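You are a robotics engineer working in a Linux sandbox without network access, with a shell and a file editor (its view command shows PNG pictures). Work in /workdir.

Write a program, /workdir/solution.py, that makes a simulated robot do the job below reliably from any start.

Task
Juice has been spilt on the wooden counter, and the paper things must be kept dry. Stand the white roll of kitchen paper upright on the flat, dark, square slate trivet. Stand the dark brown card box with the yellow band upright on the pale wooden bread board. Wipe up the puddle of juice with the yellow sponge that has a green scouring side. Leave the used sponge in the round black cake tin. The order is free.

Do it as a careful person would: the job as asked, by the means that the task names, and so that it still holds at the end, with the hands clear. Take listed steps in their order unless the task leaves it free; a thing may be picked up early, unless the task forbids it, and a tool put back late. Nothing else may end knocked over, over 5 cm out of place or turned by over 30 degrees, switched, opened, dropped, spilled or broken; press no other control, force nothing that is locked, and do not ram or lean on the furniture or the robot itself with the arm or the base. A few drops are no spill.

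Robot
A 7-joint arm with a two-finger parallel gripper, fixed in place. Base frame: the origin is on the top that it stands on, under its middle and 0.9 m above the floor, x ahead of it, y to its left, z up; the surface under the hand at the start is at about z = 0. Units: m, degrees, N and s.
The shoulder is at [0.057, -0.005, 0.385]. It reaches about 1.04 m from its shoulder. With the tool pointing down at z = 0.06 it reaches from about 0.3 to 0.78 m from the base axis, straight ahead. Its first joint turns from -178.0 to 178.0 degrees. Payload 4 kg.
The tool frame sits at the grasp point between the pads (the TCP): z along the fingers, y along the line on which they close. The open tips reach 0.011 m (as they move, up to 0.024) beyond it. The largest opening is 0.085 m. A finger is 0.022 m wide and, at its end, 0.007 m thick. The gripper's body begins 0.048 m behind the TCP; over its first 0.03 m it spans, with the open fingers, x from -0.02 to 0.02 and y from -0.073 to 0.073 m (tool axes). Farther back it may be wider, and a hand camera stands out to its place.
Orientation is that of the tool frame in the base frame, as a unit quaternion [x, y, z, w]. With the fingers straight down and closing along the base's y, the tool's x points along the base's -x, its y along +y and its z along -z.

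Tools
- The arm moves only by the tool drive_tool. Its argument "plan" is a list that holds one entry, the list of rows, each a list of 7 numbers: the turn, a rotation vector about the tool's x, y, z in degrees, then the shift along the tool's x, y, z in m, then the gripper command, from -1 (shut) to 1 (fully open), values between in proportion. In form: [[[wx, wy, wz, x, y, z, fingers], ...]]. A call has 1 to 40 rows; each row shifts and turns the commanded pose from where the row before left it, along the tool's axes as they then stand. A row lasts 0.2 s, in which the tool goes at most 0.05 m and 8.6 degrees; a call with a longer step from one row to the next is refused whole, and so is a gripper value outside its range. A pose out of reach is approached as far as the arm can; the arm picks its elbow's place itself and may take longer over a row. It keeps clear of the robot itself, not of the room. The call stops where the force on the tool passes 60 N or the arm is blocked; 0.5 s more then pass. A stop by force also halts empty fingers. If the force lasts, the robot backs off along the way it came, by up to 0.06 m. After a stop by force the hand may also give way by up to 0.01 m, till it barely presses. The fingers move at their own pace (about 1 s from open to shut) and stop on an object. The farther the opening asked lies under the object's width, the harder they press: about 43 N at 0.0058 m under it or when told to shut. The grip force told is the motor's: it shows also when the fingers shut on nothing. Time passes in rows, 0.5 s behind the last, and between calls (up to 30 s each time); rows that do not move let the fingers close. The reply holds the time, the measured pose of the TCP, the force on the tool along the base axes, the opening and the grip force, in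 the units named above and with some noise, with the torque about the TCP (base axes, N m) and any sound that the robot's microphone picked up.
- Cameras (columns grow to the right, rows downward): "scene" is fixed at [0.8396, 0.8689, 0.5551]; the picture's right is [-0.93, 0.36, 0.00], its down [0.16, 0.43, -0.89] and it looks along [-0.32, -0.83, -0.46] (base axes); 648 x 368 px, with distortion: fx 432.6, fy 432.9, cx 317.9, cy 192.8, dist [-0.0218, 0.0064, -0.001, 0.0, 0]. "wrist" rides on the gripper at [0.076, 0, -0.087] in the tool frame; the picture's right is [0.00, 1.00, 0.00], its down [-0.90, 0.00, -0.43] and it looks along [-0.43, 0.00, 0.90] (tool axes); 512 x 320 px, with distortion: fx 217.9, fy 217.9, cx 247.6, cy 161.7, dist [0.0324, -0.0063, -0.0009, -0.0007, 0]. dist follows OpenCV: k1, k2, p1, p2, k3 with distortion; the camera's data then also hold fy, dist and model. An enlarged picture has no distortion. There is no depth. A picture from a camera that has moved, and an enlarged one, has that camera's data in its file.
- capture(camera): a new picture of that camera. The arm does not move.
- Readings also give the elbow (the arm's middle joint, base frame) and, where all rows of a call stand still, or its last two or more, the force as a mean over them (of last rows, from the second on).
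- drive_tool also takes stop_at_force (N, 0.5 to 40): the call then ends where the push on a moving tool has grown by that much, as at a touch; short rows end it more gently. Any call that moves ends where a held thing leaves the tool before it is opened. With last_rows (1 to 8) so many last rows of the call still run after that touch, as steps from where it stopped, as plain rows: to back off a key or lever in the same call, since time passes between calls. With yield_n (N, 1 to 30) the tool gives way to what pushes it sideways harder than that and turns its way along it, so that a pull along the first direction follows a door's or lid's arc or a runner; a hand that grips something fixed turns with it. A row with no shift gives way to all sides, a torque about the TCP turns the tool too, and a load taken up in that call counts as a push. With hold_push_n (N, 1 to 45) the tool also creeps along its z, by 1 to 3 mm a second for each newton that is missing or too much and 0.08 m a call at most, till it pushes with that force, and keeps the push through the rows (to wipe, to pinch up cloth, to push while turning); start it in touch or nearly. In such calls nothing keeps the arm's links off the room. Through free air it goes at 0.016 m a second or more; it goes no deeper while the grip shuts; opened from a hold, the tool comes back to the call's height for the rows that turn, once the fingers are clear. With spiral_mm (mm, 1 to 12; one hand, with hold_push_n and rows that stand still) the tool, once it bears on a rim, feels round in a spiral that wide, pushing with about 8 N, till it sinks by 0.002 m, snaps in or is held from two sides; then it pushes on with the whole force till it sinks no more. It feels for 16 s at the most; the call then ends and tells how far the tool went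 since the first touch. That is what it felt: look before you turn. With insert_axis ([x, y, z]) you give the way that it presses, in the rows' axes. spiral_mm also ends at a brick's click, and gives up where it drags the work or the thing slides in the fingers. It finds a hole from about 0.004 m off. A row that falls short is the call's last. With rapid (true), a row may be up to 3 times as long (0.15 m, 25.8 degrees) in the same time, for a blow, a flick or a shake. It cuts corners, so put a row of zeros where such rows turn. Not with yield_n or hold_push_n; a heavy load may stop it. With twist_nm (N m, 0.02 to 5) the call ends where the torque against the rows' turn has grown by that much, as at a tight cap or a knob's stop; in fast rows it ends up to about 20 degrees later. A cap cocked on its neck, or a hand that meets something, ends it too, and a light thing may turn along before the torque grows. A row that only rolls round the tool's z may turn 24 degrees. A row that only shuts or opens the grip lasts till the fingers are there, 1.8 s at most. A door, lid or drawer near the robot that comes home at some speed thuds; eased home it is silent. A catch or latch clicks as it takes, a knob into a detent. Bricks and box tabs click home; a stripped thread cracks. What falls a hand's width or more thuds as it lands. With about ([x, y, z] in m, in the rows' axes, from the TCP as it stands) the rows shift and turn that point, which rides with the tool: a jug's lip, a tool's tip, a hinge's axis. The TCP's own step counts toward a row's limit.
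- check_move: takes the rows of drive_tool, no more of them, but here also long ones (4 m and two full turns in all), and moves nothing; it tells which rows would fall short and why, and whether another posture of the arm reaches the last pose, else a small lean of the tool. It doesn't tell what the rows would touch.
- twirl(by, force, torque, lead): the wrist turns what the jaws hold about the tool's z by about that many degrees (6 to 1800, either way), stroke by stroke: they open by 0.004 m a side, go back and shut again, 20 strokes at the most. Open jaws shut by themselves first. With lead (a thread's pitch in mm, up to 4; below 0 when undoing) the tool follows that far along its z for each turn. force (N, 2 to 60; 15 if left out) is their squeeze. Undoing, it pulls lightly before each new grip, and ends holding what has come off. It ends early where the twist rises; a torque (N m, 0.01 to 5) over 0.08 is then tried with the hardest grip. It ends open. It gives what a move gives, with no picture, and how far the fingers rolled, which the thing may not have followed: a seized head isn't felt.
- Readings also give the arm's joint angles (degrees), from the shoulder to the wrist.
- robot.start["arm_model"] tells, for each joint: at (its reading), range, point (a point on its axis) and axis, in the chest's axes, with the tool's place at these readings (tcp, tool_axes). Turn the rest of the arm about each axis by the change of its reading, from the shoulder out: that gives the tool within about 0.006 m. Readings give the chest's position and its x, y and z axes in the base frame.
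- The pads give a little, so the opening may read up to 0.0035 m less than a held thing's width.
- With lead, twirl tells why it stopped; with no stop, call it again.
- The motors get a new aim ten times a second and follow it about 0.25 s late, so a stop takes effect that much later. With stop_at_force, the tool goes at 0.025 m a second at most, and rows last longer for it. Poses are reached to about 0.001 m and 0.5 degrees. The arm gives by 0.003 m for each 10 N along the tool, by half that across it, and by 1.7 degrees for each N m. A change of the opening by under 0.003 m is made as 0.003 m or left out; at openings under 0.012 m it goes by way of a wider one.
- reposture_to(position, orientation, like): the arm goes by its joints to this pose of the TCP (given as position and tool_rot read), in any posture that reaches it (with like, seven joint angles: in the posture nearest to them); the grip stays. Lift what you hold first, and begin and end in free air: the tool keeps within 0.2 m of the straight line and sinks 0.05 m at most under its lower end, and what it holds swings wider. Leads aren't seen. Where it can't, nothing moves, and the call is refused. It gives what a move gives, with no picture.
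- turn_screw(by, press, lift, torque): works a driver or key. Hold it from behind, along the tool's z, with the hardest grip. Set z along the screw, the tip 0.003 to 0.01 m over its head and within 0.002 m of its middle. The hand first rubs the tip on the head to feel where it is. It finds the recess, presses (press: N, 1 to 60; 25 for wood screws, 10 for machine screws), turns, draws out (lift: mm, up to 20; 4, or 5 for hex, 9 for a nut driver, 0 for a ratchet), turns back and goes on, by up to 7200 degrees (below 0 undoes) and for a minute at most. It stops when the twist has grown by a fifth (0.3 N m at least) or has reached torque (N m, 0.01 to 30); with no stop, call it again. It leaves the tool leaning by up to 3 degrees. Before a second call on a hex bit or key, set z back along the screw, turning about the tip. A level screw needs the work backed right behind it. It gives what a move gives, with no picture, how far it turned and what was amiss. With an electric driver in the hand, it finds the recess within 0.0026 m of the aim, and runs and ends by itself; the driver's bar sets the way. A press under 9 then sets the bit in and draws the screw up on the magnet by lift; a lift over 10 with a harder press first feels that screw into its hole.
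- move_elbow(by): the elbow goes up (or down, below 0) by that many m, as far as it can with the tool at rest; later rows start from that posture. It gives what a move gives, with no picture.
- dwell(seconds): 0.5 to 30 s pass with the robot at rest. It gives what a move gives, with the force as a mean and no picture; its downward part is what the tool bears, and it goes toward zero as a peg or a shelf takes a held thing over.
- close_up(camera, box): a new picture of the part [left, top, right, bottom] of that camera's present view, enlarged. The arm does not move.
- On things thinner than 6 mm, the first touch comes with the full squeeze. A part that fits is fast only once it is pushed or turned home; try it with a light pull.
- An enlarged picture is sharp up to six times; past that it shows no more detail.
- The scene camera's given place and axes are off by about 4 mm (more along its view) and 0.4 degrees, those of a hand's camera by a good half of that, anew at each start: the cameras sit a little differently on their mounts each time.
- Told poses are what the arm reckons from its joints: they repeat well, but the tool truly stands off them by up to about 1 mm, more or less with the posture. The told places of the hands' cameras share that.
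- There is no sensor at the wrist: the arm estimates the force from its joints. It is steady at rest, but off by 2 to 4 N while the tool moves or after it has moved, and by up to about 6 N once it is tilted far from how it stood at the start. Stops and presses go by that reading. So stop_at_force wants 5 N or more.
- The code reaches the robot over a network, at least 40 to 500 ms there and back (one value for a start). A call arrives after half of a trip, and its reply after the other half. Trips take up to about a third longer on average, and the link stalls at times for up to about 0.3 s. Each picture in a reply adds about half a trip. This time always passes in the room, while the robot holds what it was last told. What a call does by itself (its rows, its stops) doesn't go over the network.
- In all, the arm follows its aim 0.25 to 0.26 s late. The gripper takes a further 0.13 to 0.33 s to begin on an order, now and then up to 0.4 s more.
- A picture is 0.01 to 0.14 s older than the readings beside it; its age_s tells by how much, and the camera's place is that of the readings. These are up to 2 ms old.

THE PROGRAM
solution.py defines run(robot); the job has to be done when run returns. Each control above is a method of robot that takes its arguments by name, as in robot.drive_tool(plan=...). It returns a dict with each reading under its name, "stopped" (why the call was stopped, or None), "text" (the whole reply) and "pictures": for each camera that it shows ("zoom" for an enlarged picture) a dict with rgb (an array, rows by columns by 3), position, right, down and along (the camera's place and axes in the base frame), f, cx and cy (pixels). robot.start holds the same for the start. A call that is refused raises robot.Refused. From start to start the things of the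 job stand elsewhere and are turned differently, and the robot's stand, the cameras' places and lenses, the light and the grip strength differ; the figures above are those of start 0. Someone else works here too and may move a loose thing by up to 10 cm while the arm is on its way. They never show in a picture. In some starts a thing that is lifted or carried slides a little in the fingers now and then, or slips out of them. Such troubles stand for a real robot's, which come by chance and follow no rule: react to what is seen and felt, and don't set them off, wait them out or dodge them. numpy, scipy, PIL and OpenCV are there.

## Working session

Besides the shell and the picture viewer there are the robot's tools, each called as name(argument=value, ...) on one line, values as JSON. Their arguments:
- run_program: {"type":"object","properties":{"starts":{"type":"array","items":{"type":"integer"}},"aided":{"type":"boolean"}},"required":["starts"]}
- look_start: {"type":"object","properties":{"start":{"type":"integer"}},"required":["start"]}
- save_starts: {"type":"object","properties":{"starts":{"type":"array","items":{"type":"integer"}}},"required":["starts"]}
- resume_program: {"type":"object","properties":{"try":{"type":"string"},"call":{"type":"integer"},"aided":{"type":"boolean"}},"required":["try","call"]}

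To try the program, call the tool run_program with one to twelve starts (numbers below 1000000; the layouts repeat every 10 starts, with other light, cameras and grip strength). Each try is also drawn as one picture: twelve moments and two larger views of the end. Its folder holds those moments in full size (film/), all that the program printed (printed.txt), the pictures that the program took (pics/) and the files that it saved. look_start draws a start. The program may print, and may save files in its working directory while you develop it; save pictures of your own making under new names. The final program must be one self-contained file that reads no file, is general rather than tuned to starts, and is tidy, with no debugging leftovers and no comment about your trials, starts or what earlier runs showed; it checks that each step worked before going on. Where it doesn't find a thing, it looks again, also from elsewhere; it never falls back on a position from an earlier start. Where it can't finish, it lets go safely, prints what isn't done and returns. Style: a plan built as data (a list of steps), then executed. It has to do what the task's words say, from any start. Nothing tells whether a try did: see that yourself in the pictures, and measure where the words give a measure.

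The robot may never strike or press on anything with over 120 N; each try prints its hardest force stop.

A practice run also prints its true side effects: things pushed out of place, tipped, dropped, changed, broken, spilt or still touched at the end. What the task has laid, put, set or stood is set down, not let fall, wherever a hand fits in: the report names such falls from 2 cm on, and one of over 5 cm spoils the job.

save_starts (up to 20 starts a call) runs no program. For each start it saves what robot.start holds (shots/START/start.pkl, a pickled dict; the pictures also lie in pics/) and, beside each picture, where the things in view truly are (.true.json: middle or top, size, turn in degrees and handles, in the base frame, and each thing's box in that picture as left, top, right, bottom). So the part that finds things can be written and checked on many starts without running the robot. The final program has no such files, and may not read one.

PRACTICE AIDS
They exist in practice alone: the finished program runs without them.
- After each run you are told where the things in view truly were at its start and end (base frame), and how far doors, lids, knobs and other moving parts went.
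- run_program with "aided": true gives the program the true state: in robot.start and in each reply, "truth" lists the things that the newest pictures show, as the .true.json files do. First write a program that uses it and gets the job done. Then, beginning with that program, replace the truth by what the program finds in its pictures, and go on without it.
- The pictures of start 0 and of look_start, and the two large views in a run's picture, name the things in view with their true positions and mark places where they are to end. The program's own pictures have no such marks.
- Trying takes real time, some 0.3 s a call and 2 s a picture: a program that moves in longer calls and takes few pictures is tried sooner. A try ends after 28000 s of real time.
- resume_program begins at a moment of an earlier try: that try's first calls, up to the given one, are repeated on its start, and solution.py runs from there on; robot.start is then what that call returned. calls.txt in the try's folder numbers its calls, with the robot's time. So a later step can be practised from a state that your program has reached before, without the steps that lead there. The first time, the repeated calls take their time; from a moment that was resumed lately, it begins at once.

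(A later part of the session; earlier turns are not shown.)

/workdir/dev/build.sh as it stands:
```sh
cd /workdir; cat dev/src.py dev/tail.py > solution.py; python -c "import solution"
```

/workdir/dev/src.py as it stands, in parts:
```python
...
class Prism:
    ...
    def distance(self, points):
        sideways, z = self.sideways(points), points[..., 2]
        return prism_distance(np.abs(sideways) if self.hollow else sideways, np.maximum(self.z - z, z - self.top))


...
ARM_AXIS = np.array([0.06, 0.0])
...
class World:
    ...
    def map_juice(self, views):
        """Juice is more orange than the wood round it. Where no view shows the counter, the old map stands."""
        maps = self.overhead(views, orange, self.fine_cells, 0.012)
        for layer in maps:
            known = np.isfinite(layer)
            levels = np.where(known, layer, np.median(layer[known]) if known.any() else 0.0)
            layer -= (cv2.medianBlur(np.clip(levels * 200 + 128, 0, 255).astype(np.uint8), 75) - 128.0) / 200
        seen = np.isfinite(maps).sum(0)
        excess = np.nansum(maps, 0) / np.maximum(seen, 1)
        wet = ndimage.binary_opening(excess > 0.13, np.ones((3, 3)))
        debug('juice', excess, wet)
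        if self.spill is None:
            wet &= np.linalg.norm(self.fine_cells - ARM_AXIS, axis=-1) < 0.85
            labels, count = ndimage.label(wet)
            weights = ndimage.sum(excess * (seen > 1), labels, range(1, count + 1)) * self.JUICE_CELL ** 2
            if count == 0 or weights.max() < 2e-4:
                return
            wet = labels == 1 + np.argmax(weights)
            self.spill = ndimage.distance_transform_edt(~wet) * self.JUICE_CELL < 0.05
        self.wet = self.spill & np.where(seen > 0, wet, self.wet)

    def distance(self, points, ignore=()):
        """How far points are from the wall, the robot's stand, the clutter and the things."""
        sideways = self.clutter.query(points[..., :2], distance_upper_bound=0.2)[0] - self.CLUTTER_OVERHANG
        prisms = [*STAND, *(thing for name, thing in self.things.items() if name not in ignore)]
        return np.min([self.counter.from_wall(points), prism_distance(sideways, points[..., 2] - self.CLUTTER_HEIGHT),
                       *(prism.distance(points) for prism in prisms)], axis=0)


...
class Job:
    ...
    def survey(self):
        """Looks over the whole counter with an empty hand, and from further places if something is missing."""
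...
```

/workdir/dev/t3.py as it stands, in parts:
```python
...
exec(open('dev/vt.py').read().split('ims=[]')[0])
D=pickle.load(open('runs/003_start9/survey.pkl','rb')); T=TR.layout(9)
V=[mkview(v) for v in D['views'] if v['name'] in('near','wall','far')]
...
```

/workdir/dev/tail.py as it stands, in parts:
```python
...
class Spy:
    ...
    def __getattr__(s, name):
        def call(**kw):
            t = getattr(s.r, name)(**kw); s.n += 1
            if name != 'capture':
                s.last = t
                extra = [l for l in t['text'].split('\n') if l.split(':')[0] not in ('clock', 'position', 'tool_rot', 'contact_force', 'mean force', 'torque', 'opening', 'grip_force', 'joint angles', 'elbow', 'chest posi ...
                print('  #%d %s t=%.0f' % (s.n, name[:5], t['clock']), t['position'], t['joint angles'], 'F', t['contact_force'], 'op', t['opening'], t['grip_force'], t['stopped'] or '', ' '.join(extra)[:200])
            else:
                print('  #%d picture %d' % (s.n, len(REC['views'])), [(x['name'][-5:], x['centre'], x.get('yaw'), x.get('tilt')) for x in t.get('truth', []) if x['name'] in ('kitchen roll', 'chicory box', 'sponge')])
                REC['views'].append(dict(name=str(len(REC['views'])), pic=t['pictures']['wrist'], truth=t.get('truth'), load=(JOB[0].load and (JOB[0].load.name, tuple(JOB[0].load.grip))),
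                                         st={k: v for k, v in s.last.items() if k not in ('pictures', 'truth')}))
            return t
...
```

View /workdir/runs/011_start6/film.png

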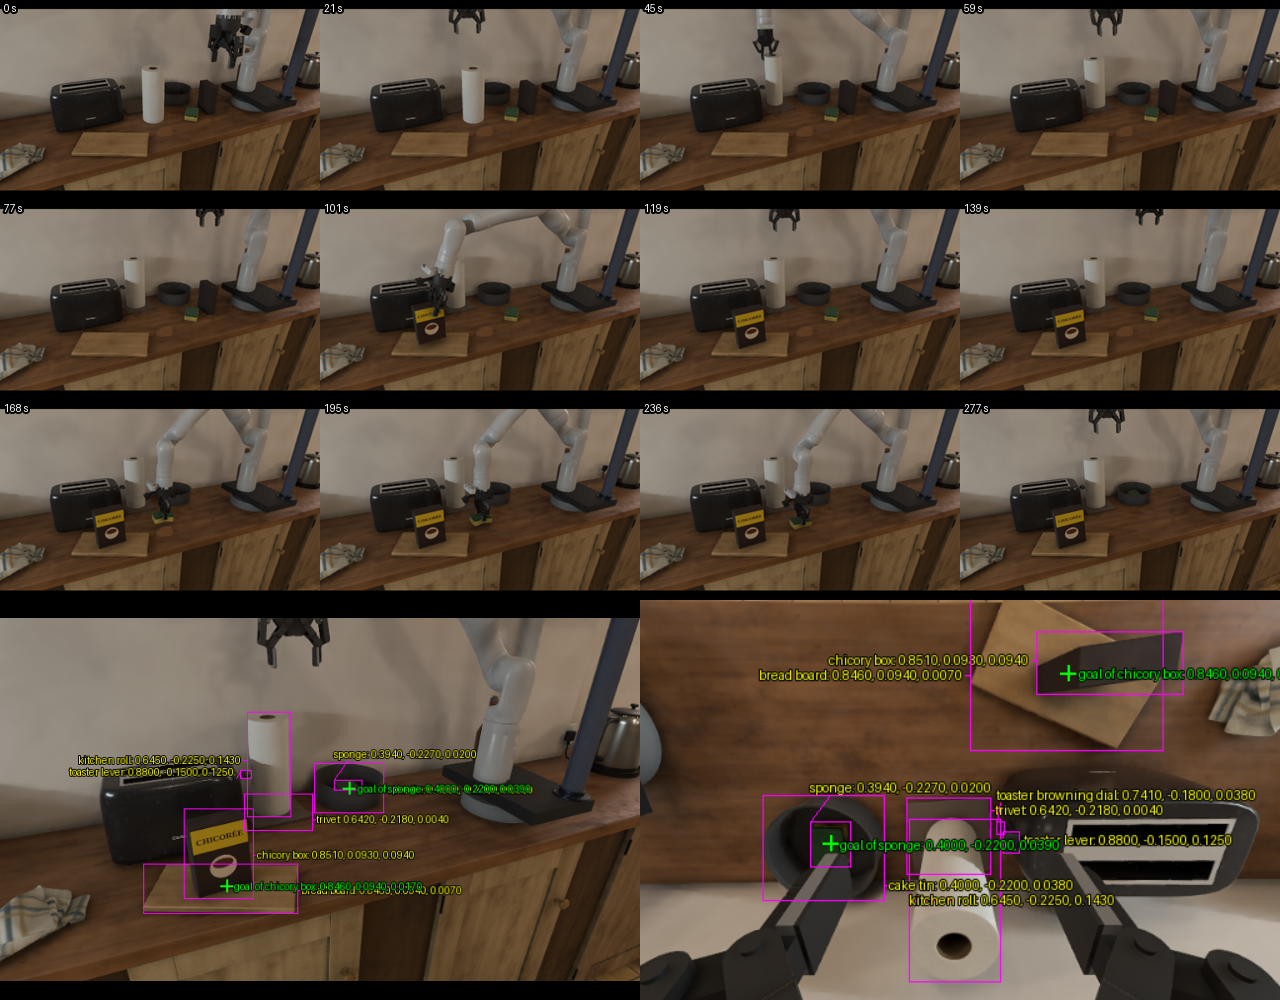

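```bash
cd /workdir; sed -i "s/, 'truth')\]/, 'truth') and 'joints allow' not in l]/" dev/tail.py; cat runs/011_start6/printed.txt | sed 's/joints allow.*//' | cut -c1-210 | grep -v "choose 1 0.0" | head -230
```

```text
  #1 drive t=1 [0.4759, 0.263, 0.4606] [21.8, 26.1, -18.3, 64.0, 8.0, 90.9, 141.7] F [-0.3, 1.8, -0.7] op 0.0852 0.1  
  #2 picture 0 [(' roll', [0.604, -0.05, 0.135], 180.0, 0), ('y box', [0.297, -0.024, 0.08], -94.0, 0), ('ponge', [0.41, 0.01, 0.016], None, None)]
  #3 repos t=8 [0.476, 0.2628, 0.461] [31.4, 25.0, -1.4, 64.3, 0.6, 90.7, 57.6] F [-1.4, -0.1, -0.5] op 0.0852 0.0  
  #4 drive t=11 [0.3292, -0.0294, 0.4598] [2.8, -5.3, 14.1, 101.8, -4.5, 84.8, 101.4] F [-3.0, 0.7, 0.3] op 0.0852 0.0  
  #5 picture 1 [(' roll', [0.604, -0.05, 0.135], 180.0, 0), ('y box', [0.297, -0.024, 0.08], -94.0, 0), ('ponge', [0.41, 0.01, 0.016], None, None)]
  #6 drive t=14 [0.3611, -0.1697, 0.45] [-7.1, 4.5, 25.0, 94.1, -2.1, 82.0, 122.4] F [-0.6, -0.9, -0.1] op 0.0852 0.1  
  #7 picture 2 [(' roll', [0.604, -0.05, 0.135], 180.0, 0), ('y box', [0.297, -0.024, 0.08], -94.0, 0), ('ponge', [0.41, 0.01, 0.016], None, None)]
  #8 drive t=18 [0.5996, -0.1709, 0.4305] [-8.0, 37.4, 23.1, 50.4, -13.9, 94.4, 115.8] F [-0.5, -0.9, -0.1] op 0.0852 0.0  
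  #9 picture 3 [(' roll', [0.604, -0.05, 0.135], 180.0, 0), ('y box', [0.297, -0.024, 0.08], -94.0, 0), ('ponge', [0.41, 0.01, 0.016], None, None)]
  #10 drive t=21 [0.6401, -0.0196, 0.4396] [2.6, 40.0, 20.8, 43.8, -19.1, 98.7, 100.7] F [-0.4, -0.4, 1.7] op 0.0852 0.1  
  #11 picture 4 [(' roll', [0.604, -0.05, 0.135], 180.0, 0), ('y box', [0.297, -0.024, 0.08], -94.0, 0), ('ponge', [0.41, 0.01, 0.016], None, None)]
    locate roll 0.88 [ 0.605 -0.053  0.     0.   ]
    locate box 0.85 [ 0.296 -0.028  0.    87.011]
    locate tin 0.71 [ 0.395 -0.229  0.     0.   ]
    locate sponge 0.87 [ 0.408  0.004  0.    53.359]
    locate board 0.72 [  0.847   0.092   0.    157.441]
    locate trivet 0.87 [ 0.642 -0.223  0.     3.033]
Now: stand the kitchen roll on the trivet
  #12 drive t=30 [0.6401, -0.0195, 0.4396] [2.6, 40.0, 20.8, 43.8, -19.1, 98.7, 100.7] F [-0.4, 0.3, 1.7] op 0.0552 0.0  
    choose 44 0.10568333724145638 [ 0.642 -0.053  0.296 90.     0.   ] Grip(along=0, across=-0.037, up=0.262, tilt=0.0, cost=np.float64(0.05806480277062029)) [[ 0.64  -0.019  0.44  89.853  5.677] [ 0.641 -0.036
    choose 187 0.05806480277062029 [ 0.678 -0.227  0.315 84.019  0.   ] Grip(along=0, across=-0.037, up=0.262, tilt=0.0, cost=0.0) [[ 0.642 -0.053  0.296 90.     0.   ] [ 0.66  -0.14   0.296 87.009  0.   ] [ 0.
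  #13 drive t=32 [0.6411, -0.0533, 0.3426] [5.0, 41.5, 23.1, 59.2, -15.5, 82.2, 104.8] F [-1.0, 1.1, 0.6] op 0.0552 0.0  
  #14 picture 5 [(' roll', [0.604, -0.05, 0.135], 180.0, 0), ('y box', [0.297, -0.024, 0.08], -94.0, 0), ('ponge', [0.41, 0.01, 0.016], None, None)]
    locate roll 0.89 [ 0.604 -0.054  0.     0.   ]
    locate box 0.83 [ 0.289 -0.027  0.    86.776]
    locate tin 0.77 [ 0.392 -0.228  0.     0.   ]
    locate sponge 0.91 [ 0.408  0.006  0.    52.928]
    locate board 0.72 [  0.848   0.093   0.    157.708]
    locate trivet 0.76 [ 0.645 -0.225  0.     4.584]
  #15 drive t=35 [0.6411, -0.0533, 0.3065] [5.6, 42.5, 22.5, 64.2, -15.2, 75.9, 105.0] F [-0.3, -0.4, -0.4] op 0.0552 0.1  
  #16 drive t=38 [0.641, -0.0531, 0.2619] [5.9, 44.7, 22.9, 68.8, -17.2, 69.5, 107.3] F [0.3, -0.8, -0.1] op 0.0552 0.1  
  #17 drive t=40 [0.6414, -0.0532, 0.2629] [5.9, 44.8, 22.9, 68.4, -17.1, 70.0, 107.1] F [-0.2, -1.3, 2.3] op 0.03 43.3  
  #18 drive t=42 [0.6404, -0.0543, 0.2959] [5.6, 42.8, 23.0, 65.8, -16.2, 74.1, 106.0] F [-1.5, -0.1, -1.2] op 0.0304 42.5  
    choose 184 0.058105331516539835 [ 0.681 -0.228  0.315 83.98   0.   ] Grip(along=0, across=-0.037, up=0.262, tilt=0.0, cost=np.float64(0.05806480277062029)) [[ 0.64  -0.054  0.296 89.838  0.163] [ 0.661 -0.1
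  #19 drive t=45 [0.6811, -0.2281, 0.2935] [-13.5, 56.7, 23.5, 37.3, -19.2, 88.7, 111.7] F [-0.1, -0.1, 1.1] op 0.0296 42.8  
  #20 picture 6 [(' roll', [0.645, -0.224, 0.16], 175.0, 0), ('y box', [0.297, -0.024, 0.08], -94.0, 0), ('ponge', [0.41, 0.01, 0.016], None, None)]
    locate trivet 0.85 [ 0.642 -0.221  0.     3.462]
  #21 drive t=48 [0.6821, -0.2288, 0.2763] [-13.2, 56.7, 23.0, 40.6, -18.9, 85.1, 111.9] F [-0.7, 0.5, 0.6] op 0.0296 42.9 stopped in row 8: the force on the tool changed by as much as was asked; the commanded 
    touch [ 0.682 -0.229  0.276 84.    -0.324]
  #22 drive t=50 [0.6809, -0.2284, 0.2755] [-13.1, 56.6, 23.0, 40.9, -18.9, 84.9, 112.0] F [-0.4, 0.8, -1.9] op 0.04 0.1  
  #23 drive t=52 [0.6822, -0.2289, 0.2692] [-13.1, 56.9, 22.9, 41.4, -18.9, 84.1, 112.1] F [0.9, -0.1, -1.5] op 0.0548 0.0  
  #24 drive t=53 [0.6821, -0.2288, 0.2692] [-13.1, 56.9, 22.9, 41.4, -18.9, 84.1, 112.1] F [0.7, -0.2, -1.9] op 0.0548 0.1  
  #25 drive t=55 [0.6817, -0.2289, 0.3215] [-14.4, 56.0, 22.5, 33.3, -18.3, 92.5, 110.5] F [0.6, 1.1, -0.2] op 0.0548 0.1  
  #26 drive t=59 [0.6416, -0.0201, 0.4398] [2.2, 40.5, 20.7, 42.8, -19.3, 99.5, 100.7] F [0.3, -0.3, 0.4] op 0.0548 0.0  
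  #27 repos t=62 [0.6404, -0.0198, 0.4395] [-5.1, 39.9, 0.5, 42.8, -6.3, 97.6, 94.5] F [0.5, -1.0, 0.3] op 0.0548 0.2  
  #28 drive t=64 [0.6404, -0.0199, 0.4397] [-5.1, 39.9, 0.5, 42.8, -6.3, 97.6, 94.5] F [0.4, -0.9, 0.3] op 0.0848 0.1  
  #29 picture 7 [(' roll', [0.645, -0.225, 0.143], 174.0, 0), ('y box', [0.297, -0.024, 0.08], -94.0, 0), ('ponge', [0.41, 0.01, 0.016], None, None)]
  #30 drive t=66 [0.5999, -0.17, 0.4305] [-16.8, 37.1, 2.1, 49.4, -1.2, 93.9, 108.4] F [0.7, 1.2, 0.0] op 0.0848 0.1  
  #31 picture 8 [(' roll', [0.645, -0.225, 0.143], 174.0, 0), ('y box', [0.297, -0.024, 0.08], -94.0, 0), ('ponge', [0.41, 0.01, 0.016], None, None)]
  #32 drive t=70 [0.3591, -0.1709, 0.4497] [-27.2, 4.2, 3.1, 94.0, -0.3, 81.4, 120.4] F [0.3, 0.8, -0.6] op 0.0848 0.0  
  #33 picture 9 [(' roll', [0.645, -0.225, 0.143], 174.0, 0), ('y box', [0.297, -0.024, 0.08], -94.0, 0), ('ponge', [0.41, 0.01, 0.016], None, None)]
  #34 drive t=73 [0.331, -0.0303, 0.4597] [-18.6, -4.5, -4.9, 101.1, -6.2, 84.9, 104.7] F [0.3, -0.8, 0.7] op 0.0848 0.0  
  #35 picture 10 [(' roll', [0.645, -0.225, 0.143], 174.0, 0), ('y box', [0.297, -0.024, 0.08], -94.0, 0), ('ponge', [0.41, 0.01, 0.016], None, None)]
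    locate roll 0.68 [ 0.647 -0.229  0.008  0.   ]
    locate box 0.86 [ 0.296 -0.028  0.    87.011]
    locate tin 0.70 [ 0.395 -0.228  0.     0.   ]
    locate sponge 0.88 [ 0.408  0.004  0.    53.703]
    locate board 0.74 [  0.848   0.092   0.    157.403]
    locate trivet 0.86 [ 0.642 -0.222  0.     3.033]
Now: stand the box on the bread board
  #36 drive t=77 [0.331, -0.0303, 0.4597] [-18.6, -4.5, -4.9, 101.2, -6.2, 84.9, 104.7] F [0.2, -0.7, 0.6] op 0.0748 0.1  
    choose 5 0.5325708103619784 [ 0.295 -0.048  0.168 87.011 20.   ] Grip(along=-0.02, across=0, up=0.134, tilt=20, cost=np.float64(0.2833222477109017)) [[ 0.331 -0.03   0.46  90.154  6.   ] [ 0.313 -0.039  0.4
    choose 200 0.0833222477109017 [ 0.828  0.09   0.213  6.678 20.   ] Grip(along=-0.02, across=0, up=0.134, tilt=20, cost=0.2) [[ 0.295 -0.048  0.202 87.011 20.   ] [ 0.574 -0.027  0.202  6.678 20.   ] [ 0.828
  #37 drive t=81 [0.2952, -0.0473, 0.2341] [-28.1, 14.9, 7.1, 133.2, -26.4, 46.2, 142.8] F [-1.8, 0.4, 0.9] op 0.0748 0.1  
  #38 picture 11 [(' roll', [0.645, -0.225, 0.143], 174.0, 0), ('y box', [0.297, -0.024, 0.08], -94.0, 0), ('ponge', [0.41, 0.01, 0.016], None, None)]
    locate box 0.87 [ 0.297 -0.027  0.    86.676]
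    locate sponge 0.91 [ 0.41   0.007  0.    52.928]
  #39 drive t=83 [0.2956, -0.0468, 0.199] [-29.8, 20.9, 5.1, 135.6, -31.0, 38.8, 148.6] F [-1.2, -1.8, 0.7] op 0.0748 0.1  
  #40 drive t=87 [0.2955, -0.0467, 0.1335] [-40.6, 34.1, -9.1, 138.3, -35.1, 21.7, 153.9] F [-1.6, -1.1, 2.1] op 0.0748 0.0  
  #41 drive t=90 [0.2955, -0.0467, 0.1338] [-40.7, 34.0, -9.1, 138.4, -35.2, 21.6, 154.0] F [-1.7, -1.3, 2.1] op 0.0472 39.8  
  #42 drive t=92 [0.2961, -0.0473, 0.1685] [-38.2, 26.7, -5.6, 137.3, -31.0, 29.6, 148.3] F [-2.1, 0.4, -1.8] op 0.0472 39.4  
    choose 200 0.0833222477109017 [ 0.828  0.09   0.213  6.678 20.   ] Grip(along=-0.02, across=0, up=0.134, tilt=20, cost=np.float64(0.2833222477109017)) [[ 0.296 -0.047  0.202 86.414 19.731] [ 0.574 -0.027  0
  #43 drive t=101 [0.8267, 0.0915, 0.1685] [18.4, 65.1, 33.8, 50.0, -38.6, 53.0, 18.2] F [-1.1, -2.1, -2.1] op 0.0468 38.4  
  #44 picture 12 [(' roll', [0.645, -0.225, 0.143], 174.0, 0), ('y box', [0.849, 0.095, 0.115], -173.0, 0), ('ponge', [0.41, 0.01, 0.016], None, None)]
  #45 drive t=104 [0.8284, 0.0915, 0.1482] [18.4, 66.8, 33.3, 49.9, -38.5, 51.3, 17.7] F [-0.6, 0.0, -0.4] op 0.0468 38.2 stopped in row 8: the force on the tool changed by as much as was asked; the commanded p
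    touch [ 0.828  0.091  0.148  6.559 19.838]
  #46 drive t=106 [0.8285, 0.0908, 0.148] [18.3, 66.8, 33.2, 49.9, -38.5, 51.2, 17.8] F [-0.1, 0.6, 0.6] op 0.0756 0.1  
  #47 drive t=108 [0.8283, 0.091, 0.2136] [17.8, 62.7, 34.2, 46.1, -36.0, 58.7, 15.1] F [-1.8, -1.1, -0.3] op 0.0756 0.1  
  #48 drive t=112 [0.6403, -0.0202, 0.4403] [2.4, 40.5, 21.2, 42.8, -19.6, 99.7, 101.3] F [0.2, 0.1, 0.3] op 0.0756 0.1  
  #49 repos t=114 [0.6403, -0.0197, 0.4403] [-4.9, 40.2, 0.5, 42.2, -6.1, 98.2, 94.5] F [0.2, 0.0, 0.3] op 0.0756 0.0  
  #50 drive t=116 [0.6403, -0.0196, 0.44] [-4.9, 40.2, 0.6, 42.2, -6.2, 98.2, 94.5] F [0.2, -0.1, 0.3] op 0.0852 0.0  
  #51 picture 13 [(' roll', [0.645, -0.225, 0.143], 174.0, 0), ('y box', [0.851, 0.093, 0.094], -174.0, 0), ('ponge', [0.41, 0.01, 0.016], None, None)]
  #52 drive t=119 [0.5998, -0.1706, 0.4296] [-17.0, 36.7, 2.0, 50.2, -1.5, 93.0, 108.5] F [0.6, -0.8, 0.5] op 0.0852 0.0  
  #53 picture 14 [(' roll', [0.645, -0.225, 0.143], 174.0, 0), ('y box', [0.851, 0.093, 0.094], -174.0, 0), ('ponge', [0.41, 0.01, 0.016], None, None)]
  #54 drive t=122 [0.3598, -0.1691, 0.4503] [-27.3, 4.3, 2.9, 93.9, -0.5, 81.7, 120.2] F [-0.3, -0.7, -0.2] op 0.0852 0.0  
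  #55 picture 15 [(' roll', [0.645, -0.225, 0.143], 174.0, 0), ('y box', [0.851, 0.093, 0.094], -174.0, 0), ('ponge', [0.41, 0.01, 0.016], None, None)]
  #56 drive t=125 [0.3306, -0.0304, 0.4596] [-18.7, -4.5, -5.1, 101.2, -6.0, 84.9, 104.1] F [-0.7, 0.7, -1.1] op 0.0852 0.1  
  #57 picture 16 [(' roll', [0.645, -0.225, 0.143], 174.0, 0), ('y box', [0.851, 0.093, 0.094], -174.0, 0), ('ponge', [0.41, 0.01, 0.016], None, None)]
    locate roll 0.69 [ 0.647 -0.229  0.008  0.   ]
    locate box 0.67 [0.852 0.091 0.014 6.776]
    locate tin 0.73 [ 0.395 -0.229  0.     0.   ]
    locate sponge 0.87 [ 0.409  0.005  0.    52.811]
    locate board 0.62 [  0.848   0.093   0.    157.708]
    locate trivet 0.86 [ 0.642 -0.222  0.     3.033]
Now: wipe up the juice with the sponge
  #58 drive t=129 [0.3305, -0.0308, 0.4596] [-18.7, -4.5, -5.0, 101.2, -5.9, 84.9, 104.1] F [-0.9, 0.8, -1.4] op 0.0824 0.1  
    choose 30 0.10653903765656594 [ 0.409  0.005  0.063 52.811  0.   ] Grip(along=0, across=0, up=0.029, tilt=0, cost=np.float64(0.043330449935719655)) [[ 0.331 -0.031  0.46  89.911  5.672] [ 0.37  -0.013  0.46
    choose 30 0.25012186221487337 [   0.409    0.005    0.063 -127.189    0.   ] Grip(along=0, across=0, up=0.029, tilt=0, cost=np.float64(0.043330449935719655)) [[   0.331   -0.031    0.46    89.911    5.672] 
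    choose 30 0.34510331979011183 [ 0.416  0.014  0.063 52.811  0.   ] Grip(along=0.012, across=0, up=0.029, tilt=0, cost=np.float64(0.28265503288675287)) [[ 0.331 -0.031  0.46  89.911  5.672] [ 0.373 -0.008  0
    choose 30 0.3480166693491818 [ 0.402 -0.005  0.063 52.811  0.   ] Grip(along=-0.012, across=0, up=0.029, tilt=0, cost=np.float64(0.2840149445230267)) [[ 0.331 -0.031  0.46  89.911  5.672] [ 0.366 -0.018  0.
    choose 30 0.4477706768267994 [  0.409   0.005   0.063  52.811 -12.   ] Grip(along=0, across=0, up=0.029, tilt=-12, cost=np.float64(0.32211443982534127)) [[  0.331  -0.031   0.46   89.911   5.672] [  0.37   
    choose 30 0.4477706768267994 [ 0.409  0.005  0.063 52.811 12.   ] Grip(along=0, across=0, up=0.029, tilt=12, cost=np.float64(0.32211443982534127)) [[ 0.331 -0.031  0.46  89.911  5.672] [ 0.37  -0.013  0.46 
    choose 30 0.4886533080605978 [   0.402   -0.005    0.063 -127.189    0.   ] Grip(along=0.012, across=0, up=0.029, tilt=0, cost=np.float64(0.28265503288675287)) [[   0.331   -0.031    0.46    89.911    5.672
    choose 30 0.4915666576196678 [   0.416    0.014    0.063 -127.189    0.   ] Grip(along=-0.012, across=0, up=0.029, tilt=0, cost=np.float64(0.2840149445230267)) [[   0.331   -0.031    0.46    89.911    5.672
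  Trouble: there is no clear way within reach
  #59 drive t=132 [0.3306, -0.0312, 0.5199] [-18.2, -4.7, -4.5, 90.3, -5.9, 95.8, 103.1] F [0.0, -0.2, -0.7] op 0.0824 0.0  
  #60 drive t=134 [0.3303, -0.0303, 0.4594] [-18.1, -4.5, -4.1, 101.2, -6.4, 84.9, 104.6] F [-0.3, 0.0, 0.8] op 0.0824 0.1  
  #61 drive t=135 [0.3304, -0.0304, 0.4599] [-18.2, -4.6, -4.2, 101.2, -6.4, 84.9, 104.5] F [-0.1, 0.2, 0.5] op 0.0852 0.1  
  #62 picture 17 [(' roll', [0.645, -0.225, 0.143], 174.0, 0), ('y box', [0.851, 0.093, 0.094], -174.0, 0), ('ponge', [0.41, 0.01, 0.016], None, None)]
  #63 drive t=139 [0.36, -0.168, 0.4496] [-25.1, 4.5, 4.7, 93.7, -0.3, 82.1, 120.0] F [0.1, 0.3, -1.1] op 0.0852 0.0  
  #64 picture 18 [(' roll', [0.645, -0.225, 0.143], 174.0, 0), ('y box', [0.851, 0.093, 0.094], -174.0, 0), ('ponge', [0.41, 0.01, 0.016], None, None)]
  #65 drive t=142 [0.6002, -0.1703, 0.4316] [-16.8, 36.7, 1.9, 49.9, -1.1, 93.3, 108.3] F [-1.6, -0.6, 0.4] op 0.0852 0.0  
  #66 picture 19 [(' roll', [0.645, -0.225, 0.143], 174.0, 0), ('y box', [0.851, 0.093, 0.094], -174.0, 0), ('ponge', [0.41, 0.01, 0.016], None, None)]
  #67 drive t=146 [0.6395, -0.0214, 0.4397] [-6.0, 39.8, -1.5, 43.0, -5.2, 97.5, 94.1] F [0.4, -0.3, 0.3] op 0.0852 0.1  
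  #68 picture 20 [(' roll', [0.645, -0.225, 0.143], 174.0, 0), ('y box', [0.851, 0.093, 0.094], -174.0, 0), ('ponge', [0.41, 0.01, 0.016], None, None)]
    locate roll 0.68 [ 0.648 -0.229  0.008  0.   ]
    locate box 0.70 [0.852 0.091 0.014 8.505]
    locate tin 0.75 [ 0.395 -0.229  0.     0.   ]
    locate sponge 0.87 [ 0.409  0.005  0.    53.703]
    locate board 0.64 [  0.847   0.093   0.    157.403]
    locate trivet 0.83 [ 0.642 -0.222  0.     3.033]
Now: wipe up the juice with the sponge
  #69 drive t=150 [0.6398, -0.0203, 0.4399] [-5.9, 39.9, -1.5, 42.9, -5.2, 97.5, 94.0] F [0.2, -0.2, 0.1] op 0.0824 0.1  
    choose 30 0.1061708731138035 [ 0.409  0.005  0.063 53.703  0.   ] Grip(along=0, across=0, up=0.029, tilt=0, cost=np.float64(0.04340791923361453)) [[ 0.64  -0.02   0.44  89.85   6.081] [ 0.524 -0.008  0.44  
    choose 18 0.3265233991540603 [ 0.603  0.025  0.064 -6.146  0.   ] Grip(along=0, across=0, up=0.029, tilt=0, cost=0.0) [[ 0.409  0.005  0.064 53.703  0.   ] [ 0.495  0.016  0.064 23.778  0.   ] [ 0.581  0.02
  #70 drive t=154 [0.4082, 0.0043, 0.1042] [1.2, 38.2, 1.1, 125.3, -2.9, 16.8, 56.2] F [-0.9, 0.4, -0.4] op 0.0824 0.1  
  #71 picture 21 [(' roll', [0.645, -0.225, 0.143], 174.0, 0), ('y box', [0.851, 0.093, 0.094], -174.0, 0), ('ponge', [0.41, 0.01, 0.016], None, None)]
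    locate sponge 0.91 [ 0.407  0.008  0.    52.928]
  #72 drive t=156 [0.4071, 0.0072, 0.0695] [1.7, 43.8, 0.9, 126.2, -3.4, 9.8, 55.2] F [0.1, -0.4, 0.4] op 0.0824 0.1  
  #73 drive t=159 [0.4078, 0.0073, 0.0283] [1.8, 50.7, 0.8, 124.9, -3.3, 4.7, 54.9] F [-1.2, 0.1, -0.3] op 0.0824 0.1  
  #74 drive t=161 [0.4081, 0.0074, 0.0301] [1.9, 50.4, 0.8, 125.0, -3.3, 4.8, 54.8] F [-1.5, 0.0, 4.0] op 0.0472 7.0  
  #75 drive t=164 [0.4058, 0.0071, 0.0617] [1.1, 45.1, 0.4, 126.0, -2.7, 9.0, 54.9] F [-1.4, 0.5, -0.1] op 0.0468 5.7  
    choose 18 0.3265233991540603 [ 0.603  0.025  0.064 -6.146  0.   ] Grip(along=0, across=0, up=0.029, tilt=0, cost=np.float64(0.04340791923361453)) [[ 0.406  0.007  0.064 52.976 -0.   ] [ 0.494  0.017  0.064 
  #76 drive t=168 [0.5819, 0.0272, 0.0649] [14.4, 55.1, 19.3, 91.3, -26.2, 37.9, 12.1] F [1.3, 0.2, -0.1] op 0.0468 6.2  
  #77 drive t=171 [0.5827, 0.0273, 0.0309] [13.3, 58.9, 17.6, 90.7, -27.3, 34.6, 12.4] F [0.0, -0.5, 2.4] op 0.0468 6.7 stopped in row 11: the force on the tool changed by as much as was asked; the commanded po
    wipe touch [ 0.583  0.027  0.031 -6.538  0.108] [0.0, -0.5, 2.4]
  #78 drive t=176 [0.6041, 0.0303, 0.0256] [12.5, 60.9, 16.8, 85.7, -25.4, 36.9, 10.9] F [2.2, 4.6, 7.3] op 0.0472 7.2  
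    wiped [ 0.604  0.03   0.026 -5.617  0.212] [2.2, 4.6, 7.3]
  #79 drive t=178 [0.6017, 0.0254, 0.0557] [13.4, 57.7, 18.5, 86.4, -23.9, 39.9, 9.5] F [-0.3, 0.5, 0.5] op 0.0468 6.0  
    choose 21 0.0471168942648412 [ 0.59   0.018  0.24  83.785  0.   ] None [[ 0.602  0.025  0.24  -5.959  0.024] [ 0.596  0.022  0.24  38.913  0.012] [ 0.59   0.018  0.24  83.785  0.   ] [ 0.59   0.018  0.24  8
  #80 drive t=186 [0.5898, 0.0185, 0.2403] [1.9, 38.5, 0.0, 83.0, 0.2, 58.4, 81.5] F [1.2, 0.8, 1.1] op 0.0468 5.6  
  #81 picture 22 [(' roll', [0.645, -0.225, 0.143], 174.0, 0), ('y box', [0.851, 0.093, 0.094], -174.0, 0), ('ponge', [0.59, 0.023, 0.223], None, None)]
    locate box 0.60 [  0.863   0.078   0.014 171.495]
    locate board 0.72 [  0.846   0.097   0.    157.708]
  Trouble: there is no clear way within reach
    choose 175 0.0893521951068165 [0.59  0.02  0.069 2.161 0.   ] Grip(along=0, across=0, up=0.029, tilt=0, cost=np.float64(0.04340791923361453)) [[ 0.59   0.018  0.24  83.514 -0.076] [ 0.59   0.019  0.24  42.8
  #82 drive t=195 [0.5901, 0.0207, 0.0529] [11.2, 56.8, 15.6, 88.9, -21.8, 37.6, 17.6] F [-1.3, 0.8, 0.2] op 0.0468 5.7  
  #83 drive t=197 [0.5905, 0.0201, 0.03] [10.8, 59.2, 14.7, 89.0, -22.4, 34.4, 17.6] F [0.7, -0.1, 2.1] op 0.0468 7.0 stopped in row 8: the force on the tool changed by as much as was asked; the commanded pose 
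    touch [0.591 0.02  0.03  2.063 0.342]
  #84 drive t=200 [0.59, 0.0205, 0.0289] [10.8, 59.2, 14.6, 89.1, -22.5, 34.2, 17.7] F [1.1, 0.5, -0.1] op 0.082 0.0  
  #85 drive t=202 [0.5901, 0.0191, 0.0695] [11.5, 54.7, 15.9, 89.7, -21.0, 38.2, 16.7] F [0.3, 1.5, 0.3] op 0.082 0.0  
  #86 drive t=204 [0.5904, 0.0195, 0.1304] [12.3, 48.8, 17.7, 88.4, -18.7, 45.8, 14.9] F [0.2, 0.7, 0.7] op 0.082 0.1  
  #87 drive t=209 [0.6398, -0.0197, 0.4398] [-4.0, 39.9, 3.3, 42.8, -8.0, 97.9, 95.4] F [-1.8, 0.7, 1.2] op 0.082 0.0  
  #88 drive t=210 [0.6398, -0.0199, 0.4394] [-4.0, 39.9, 3.3, 42.8, -8.0, 98.0, 95.4] F [-1.8, 0.7, 0.8] op 0.0848 0.1  
  #89 picture 23 [(' roll', [0.645, -0.225, 0.143], 174.0, 0), ('y box', [0.851, 0.093, 0.094], -174.0, 0), ('ponge', [0.593, 0.021, 0.016], None, None)]
  #90 drive t=213 [0.5999, -0.1701, 0.4301] [-15.8, 36.9, 4.6, 49.8, -3.1, 93.5, 109.4] F [-2.5, 0.1, 0.0] op 0.0848 0.1  
  #91 picture 24 [(' roll', [0.645, -0.225, 0.143], 174.0, 0), ('y box', [0.851, 0.093, 0.094], -174.0, 0), ('ponge', [0.593, 0.021, 0.016], None, None)]
  #92 drive t=216 [0.3599, -0.1689, 0.4489] [-22.4, 4.2, 7.7, 94.3, -0.4, 81.3, 120.3] F [0.0, 0.4, -0.1] op 0.0848 0.0  
  #93 picture 25 [(' roll', [0.645, -0.225, 0.143], 174.0, 0), ('y box', [0.851, 0.093, 0.094], -174.0, 0), ('ponge', [0.593, 0.021, 0.016], None, None)]
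  #94 drive t=219 [0.3302, -0.0296, 0.4607] [-13.9, -4.8, -0.8, 101.3, -5.8, 84.9, 103.6] F [0.0, -0.5, -0.6] op 0.0848 0.0  
  #95 picture 26 [(' roll', [0.645, -0.225, 0.143], 174.0, 0), ('y box', [0.851, 0.093, 0.094], -174.0, 0), ('ponge', [0.593, 0.021, 0.016], None, None)]
    locate roll 0.69 [ 0.648 -0.229  0.008  0.   ]
    locate box 0.65 [0.852 0.09  0.014 7.011]
    locate tin 0.73 [ 0.395 -0.229  0.     0.   ]
    locate sponge 0.87 [0.592 0.016 0.    2.811]
    locate board 0.64 [  0.848   0.093   0.    157.708]
    locate trivet 0.84 [ 0.642 -0.222  0.     3.033]
Now: leave the sponge in the cake tin
  #96 drive t=222 [0.3303, -0.0301, 0.4605] [-14.0, -4.7, -0.7, 101.2, -5.9, 84.9, 103.8] F [0.0, -0.5, -0.5] op 0.0848 0.0  
    choose 15 0.15212499295585663 [0.592 0.016 0.063 2.811 0.   ] Grip(along=0, across=0, up=0.029, tilt=0, cost=np.float64(0.06440304486766323)) [[ 0.33  -0.03   0.461 89.919  5.996] [ 0.461 -0.007  0.461 46.3
    choose 198 0.06440304486766323 [ 0.395 -0.229  0.144 85.597  0.   ] Grip(along=0, across=0, up=0.029, tilt=0, cost=0.0) [[ 0.592  0.016  0.128  2.811  0.   ] [ 0.493 -0.106  0.128 44.204  0.   ] [ 0.395 -0.
  #97 drive t=229 [0.5929, 0.0163, 0.1042] [2.6, 50.8, 1.9, 88.0, -2.7, 41.2, 3.3] F [1.4, 1.3, 0.0] op 0.0848 0.1  
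  #98 picture 27 [(' roll', [0.645, -0.225, 0.143], 174.0, 0), ('y box', [0.851, 0.093, 0.094], -174.0, 0), ('ponge', [0.593, 0.021, 0.016], None, None)]
    locate sponge 0.91 [0.59  0.019 0.    1.91 ]
    locate trivet 0.76 [ 0.639 -0.218  0.     2.922]
  #99 drive t=231 [0.5891, 0.0192, 0.0691] [3.4, 54.3, 2.3, 88.8, -2.8, 37.1, 2.4] F [0.1, 1.2, 0.6] op 0.0848 0.2  
  #100 drive t=234 [0.5903, 0.0196, 0.0279] [3.1, 58.8, 1.9, 88.7, -3.3, 32.2, 2.4] F [0.6, 0.6, 0.0] op 0.0848 0.0  
  #101 drive t=236 [0.5907, 0.0194, 0.031] [3.0, 58.4, 1.9, 88.9, -3.3, 32.2, 2.4] F [-0.2, 0.3, 2.7] op 0.0464 7.3  
  #102 drive t=238 [0.5896, 0.0192, 0.0601] [3.3, 55.3, 2.3, 88.6, -3.0, 36.4, 2.1] F [-0.4, -0.3, -0.5] op 0.0464 4.6  
    choose 198 0.12174555146507424 [ 0.395 -0.229  0.144 85.597  0.   ] Grip(along=0, across=0, up=0.029, tilt=0, cost=np.float64(0.06440304486766323)) [[ 0.59   0.019  0.128  1.719 -0.231] [ 0.492 -0.105  0.12
  #103 drive t=244 [0.3947, -0.2292, 0.1287] [-50.3, 40.7, -22.7, 113.6, 29.1, 31.2, 93.1] F [-1.2, -0.5, -0.3] op 0.0464 5.6  
  #104 picture 28 [(' roll', [0.645, -0.225, 0.143], 174.0, 0), ('y box', [0.851, 0.093, 0.094], -174.0, 0), ('ponge', [0.395, -0.226, 0.11], None, None)]
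    locate tin 0.69 [ 0.397 -0.221  0.     0.   ]
    locate trivet 0.43 [ 0.678 -0.289  0.    65.956]
  #105 drive t=249 [0.3947, -0.2286, 0.0576] [-45.0, 49.3, -15.0, 114.3, 34.0, 20.7, 88.0] F [-0.2, 0.6, -0.2] op 0.0464 5.5  
  #106 drive t=252 [0.3951, -0.2303, 0.0344] [-43.6, 52.4, -12.7, 113.9, 35.6, 17.6, 87.1] F [1.2, -0.8, 3.9] op 0.0464 7.4 stopped in row 9: the force on the tool changed by as much as was asked; the commanded
    touch [ 0.395 -0.23   0.034 85.704 -0.   ]
  #107 drive t=254 [0.3943, -0.2301, 0.0336] [-43.5, 52.5, -12.6, 114.0, 35.7, 17.3, 87.0] F [1.0, -0.8, 0.6] op 0.0824 0.0  
  #108 drive t=256 [0.3954, -0.2302, 0.0745] [-46.5, 47.4, -17.2, 114.2, 33.6, 23.2, 89.0] F [-0.4, 0.8, -1.1] op 0.0824 0.1  
  #109 drive t=260 [0.3291, -0.0303, 0.4595] [-58.9, -5.2, -40.3, 100.5, -9.1, 85.6, 109.3] F [0.3, 0.0, -0.1] op 0.0824 0.1  
  #110 repos t=264 [0.3303, -0.0298, 0.4605] [-15.9, -5.0, -2.3, 101.5, -6.1, 84.6, 103.9] F [1.1, 0.1, -0.8] op 0.0824 0.0  
  #111 drive t=266 [0.3301, -0.0298, 0.4607] [-15.9, -4.7, -2.3, 101.3, -6.1, 84.9, 104.3] F [0.1, 0.5, -0.3] op 0.0852 0.2  
  #112 picture 29 [(' roll', [0.645, -0.225, 0.143], 174.0, 0), ('y box', [0.851, 0.093, 0.094], -174.0, 0), ('ponge', [0.394, -0.227, 0.02], None, None)]
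  #113 drive t=268 [0.3596, -0.1705, 0.4496] [-23.4, 4.4, 7.1, 93.9, -0.5, 81.8, 120.4] F [-0.1, -0.6, 1.8] op 0.0852 0.0  
  #114 picture 30 [(' roll', [0.645, -0.225, 0.143], 174.0, 0), ('y box', [0.851, 0.093, 0.094], -174.0, 0), ('ponge', [0.394, -0.227, 0.02], None, None)]
  #115 drive t=272 [0.5995, -0.1698, 0.4305] [-14.3, 36.6, 7.8, 50.3, -4.5, 93.3, 110.2] F [-0.9, -0.3, -0.2] op 0.0852 0.1  
  #116 picture 31 [(' roll', [0.645, -0.225, 0.143], 174.0, 0), ('y box', [0.851, 0.093, 0.094], -174.0, 0), ('ponge', [0.394, -0.227, 0.02], None, None)]
  #117 drive t=276 [0.64, -0.0215, 0.4403] [-3.9, 39.7, 4.1, 43.1, -8.5, 97.7, 95.7] F [-0.2, 0.0, 0.5] op 0.0852 0.0  
  #118 picture 32 [(' roll', [0.645, -0.225, 0.143], 174.0, 0), ('y box', [0.851, 0.093, 0.094], -174.0, 0), ('ponge', [0.394, -0.227, 0.02], None, None)]
    locate roll 0.69 [ 0.646 -0.23   0.008  0.   ]
    locate box 0.65 [0.852 0.09  0.014 7.011]
    locate tin 0.72 [ 0.395 -0.229  0.     0.   ]
    locate sponge 0.85 [ 0.393 -0.232  0.004 87.199]
    locate board 0.62 [  0.848   0.094   0.    157.403]
    locate trivet 0.85 [ 0.642 -0.222  0.     3.505]
All done.
cpu 19
```

```bash
cd /workdir; cat > dev/mj.py <<'E'
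import pickle,cv2,numpy as np,sys
rows=[]
for r in sys.argv[1:]:
  D=pickle.load(open(r+'/survey.pkl','rb'))
  for n,ex,wet in D['juice']:
    im=np.clip(ex.astype(np.float32)*400+100,0,255).astype(np.uint8); im=np.dstack([im]*3); im[wet,0]=0
    im=im.transpose(1,0,2)[::-1][:,:330]; im=cv2.resize(im,None,fx=1.5,fy=1.5); c=np.zeros((280,500,3),np.uint8); c[:im.shape[0],:im.shape[1]]=im[:280,:500]
    cv2.putText(c,r[-10:]+' %d'%n,(5,270),0,0.5,(0,255,0),1); rows.append(c)
while len(rows)%4: rows.append(rows[0]*0)
cv2.imwrite('dev/b.png',np.vstack([np.hstack(rows[i:i+4]) for i in range(0,len(rows),4)]))
E
cat > dev/mv.py <<'E'
import pickle,cv2,numpy as np,sys
ims=[]
for a in sys.argv[1:]:
    if not a.isdigit(): D=pickle.load(open(a+'/survey.pkl','rb')); r=a; continue
    v=D['views'][int(a)]; c=cv2.resize(v['pic']['rgb'][:,:,::-1],(640,400)); cv2.putText(c,r[-10:]+' '+a,(5,395),0,0.6,(0,255,0),1); ims.append(c)
while len(ims)%3: ims.append(ims[0]*0)
cv2.imwrite('dev/a.png',np.vstack([np.hstack(ims[i:i+3]) for i in range(0,len(ims),3)]))
E
python dev/mj.py runs/011_start6; python dev/mv.py runs/011_start6 5 6 11 12 21 22 27 28 32
```

```text
(no output)
```

View /workdir/dev/b.png

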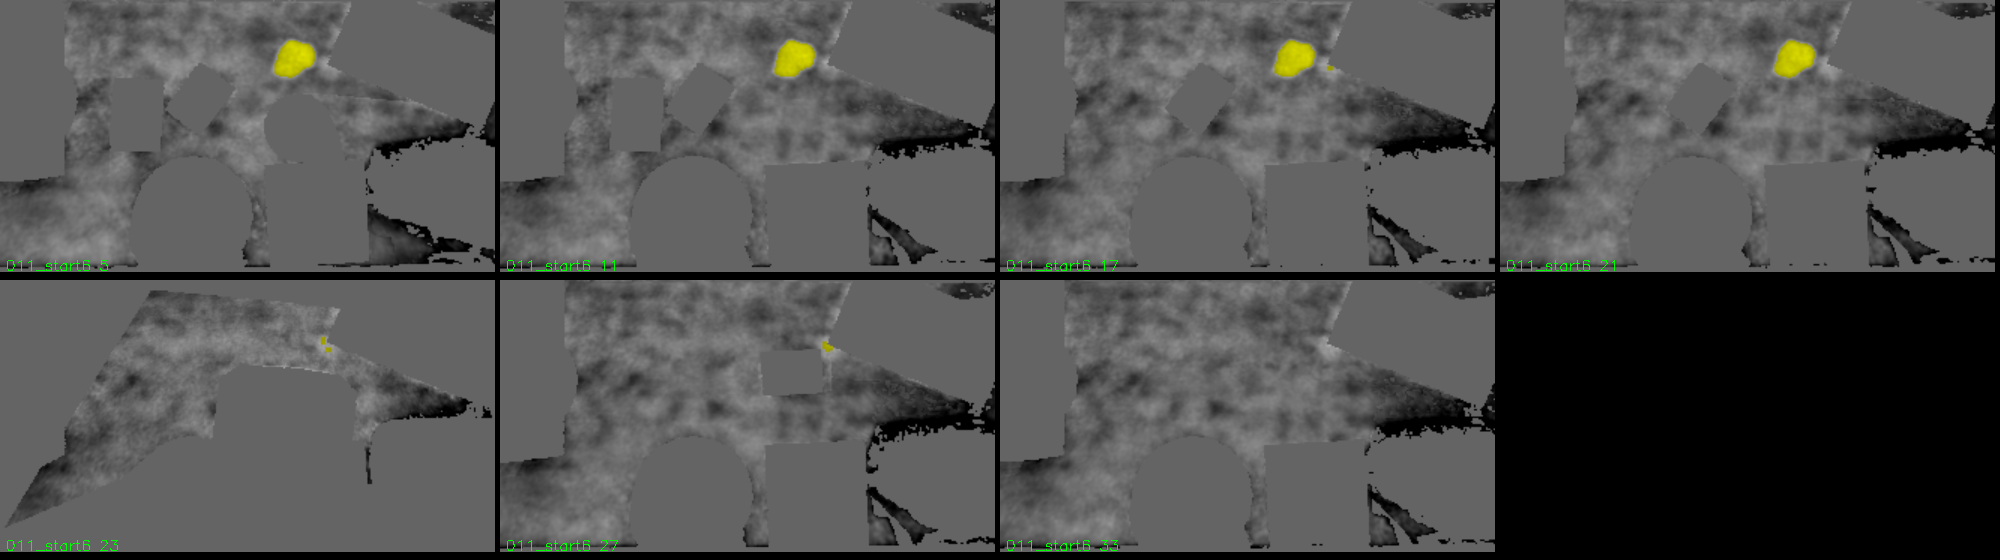

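View /workdir/dev/a.png

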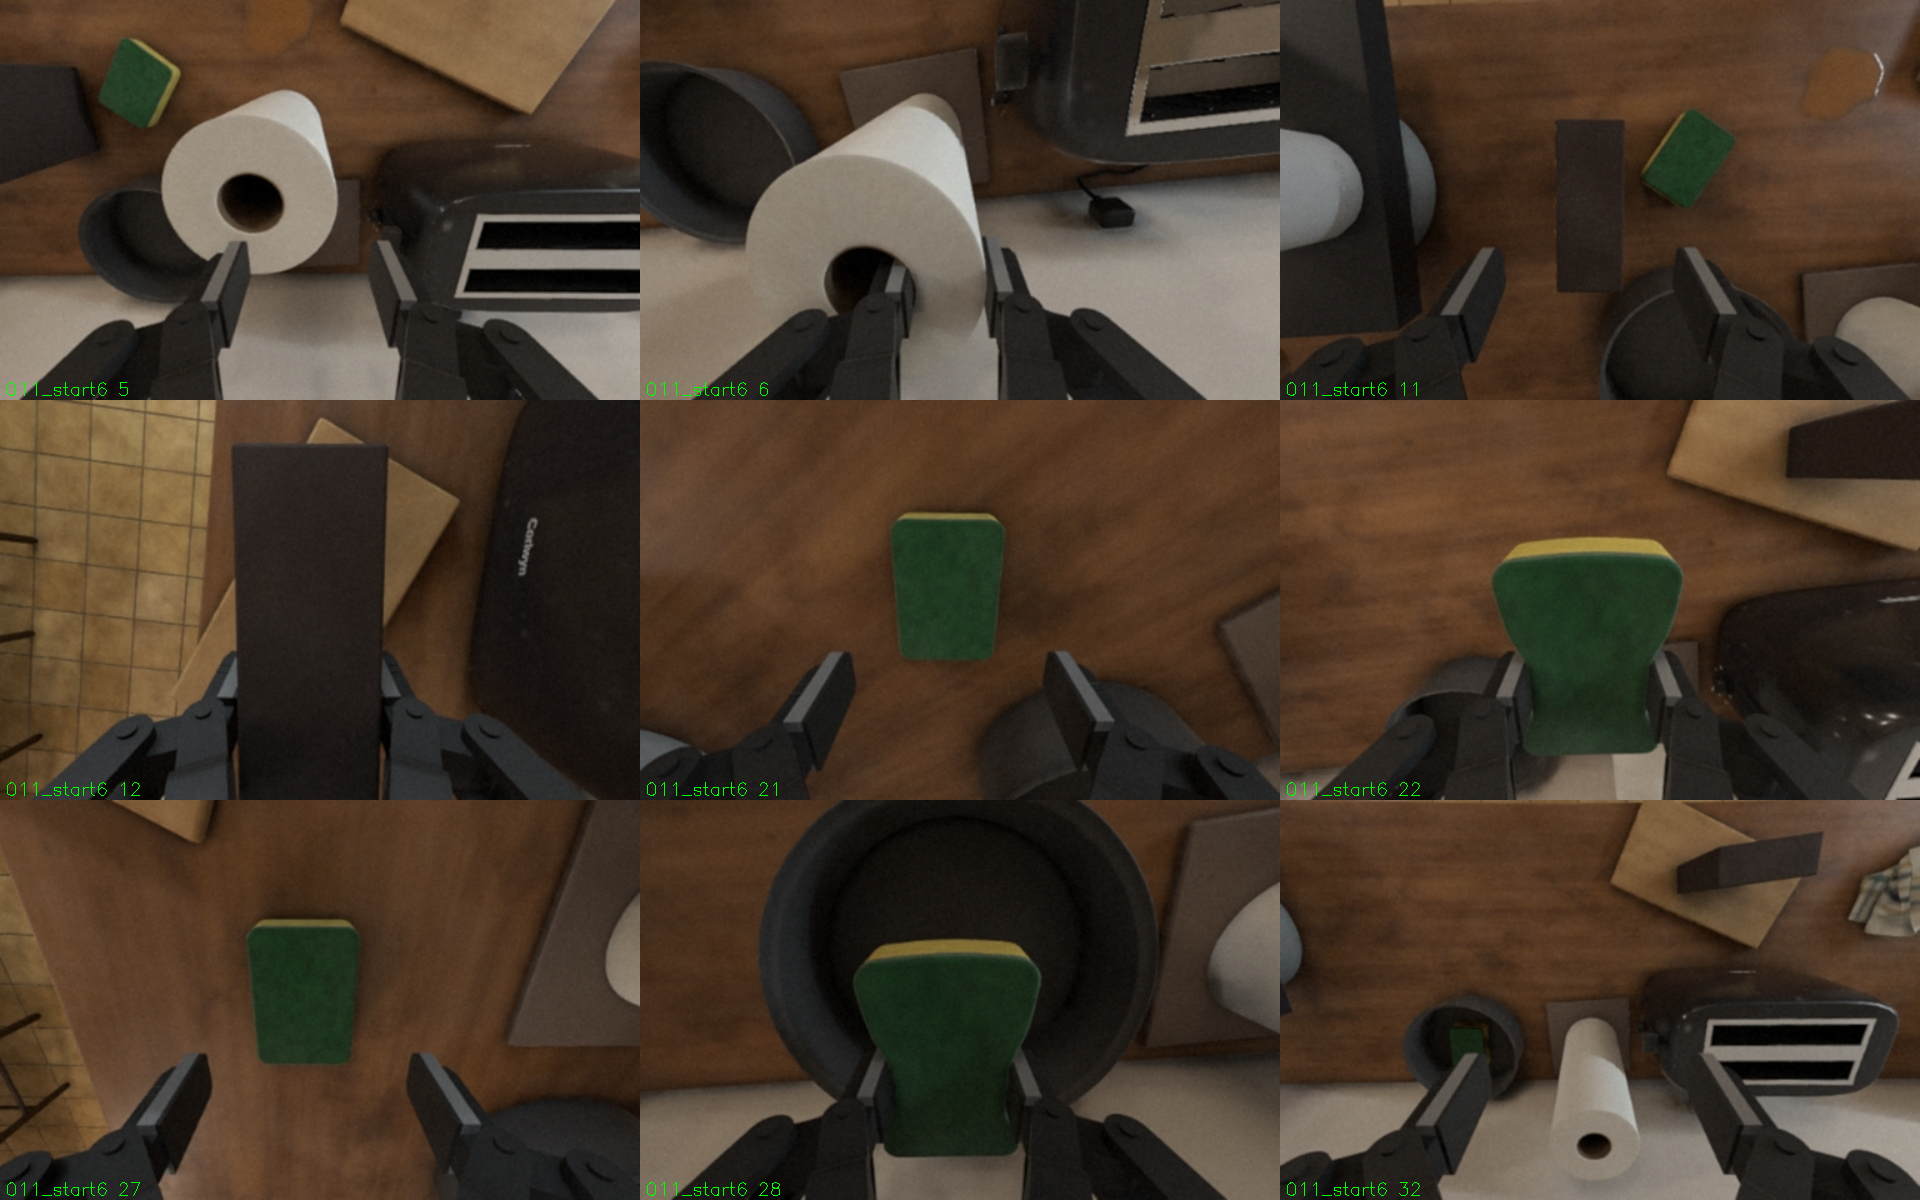

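```bash
cd /workdir; python - <<'E'
s=open('dev/src.py').read()
old=s[s.index("        if self.spill is None:\n            wet &="):s.index("    def distance(self, points, ignore=()):")]
new='''        labels, count = ndimage.label(wet)
        if self.spill is None:
            sure = (seen > 1) & (np.linalg.norm(self.fine_cells - ARM_AXIS, axis=-1) < 0.85)
            weights = ndimage.sum(excess * sure, labels, range(1, count + 1)) * self.JUICE_CELL ** 2
            if count == 0 or weights.max() < 2e-4:
                return
            self.spill = labels == 1 + np.argmax(weights)
        wet &= np.isin(labels, labels[ndimage.binary_dilation(self.spill, iterations=2)])
        self.wet = np.where(seen > 0, wet, self.wet)

'''
s=s.replace(old,new)
open('dev/src.py','w').write(s)
E
sh dev/build.sh
```

```text
(no output)
```

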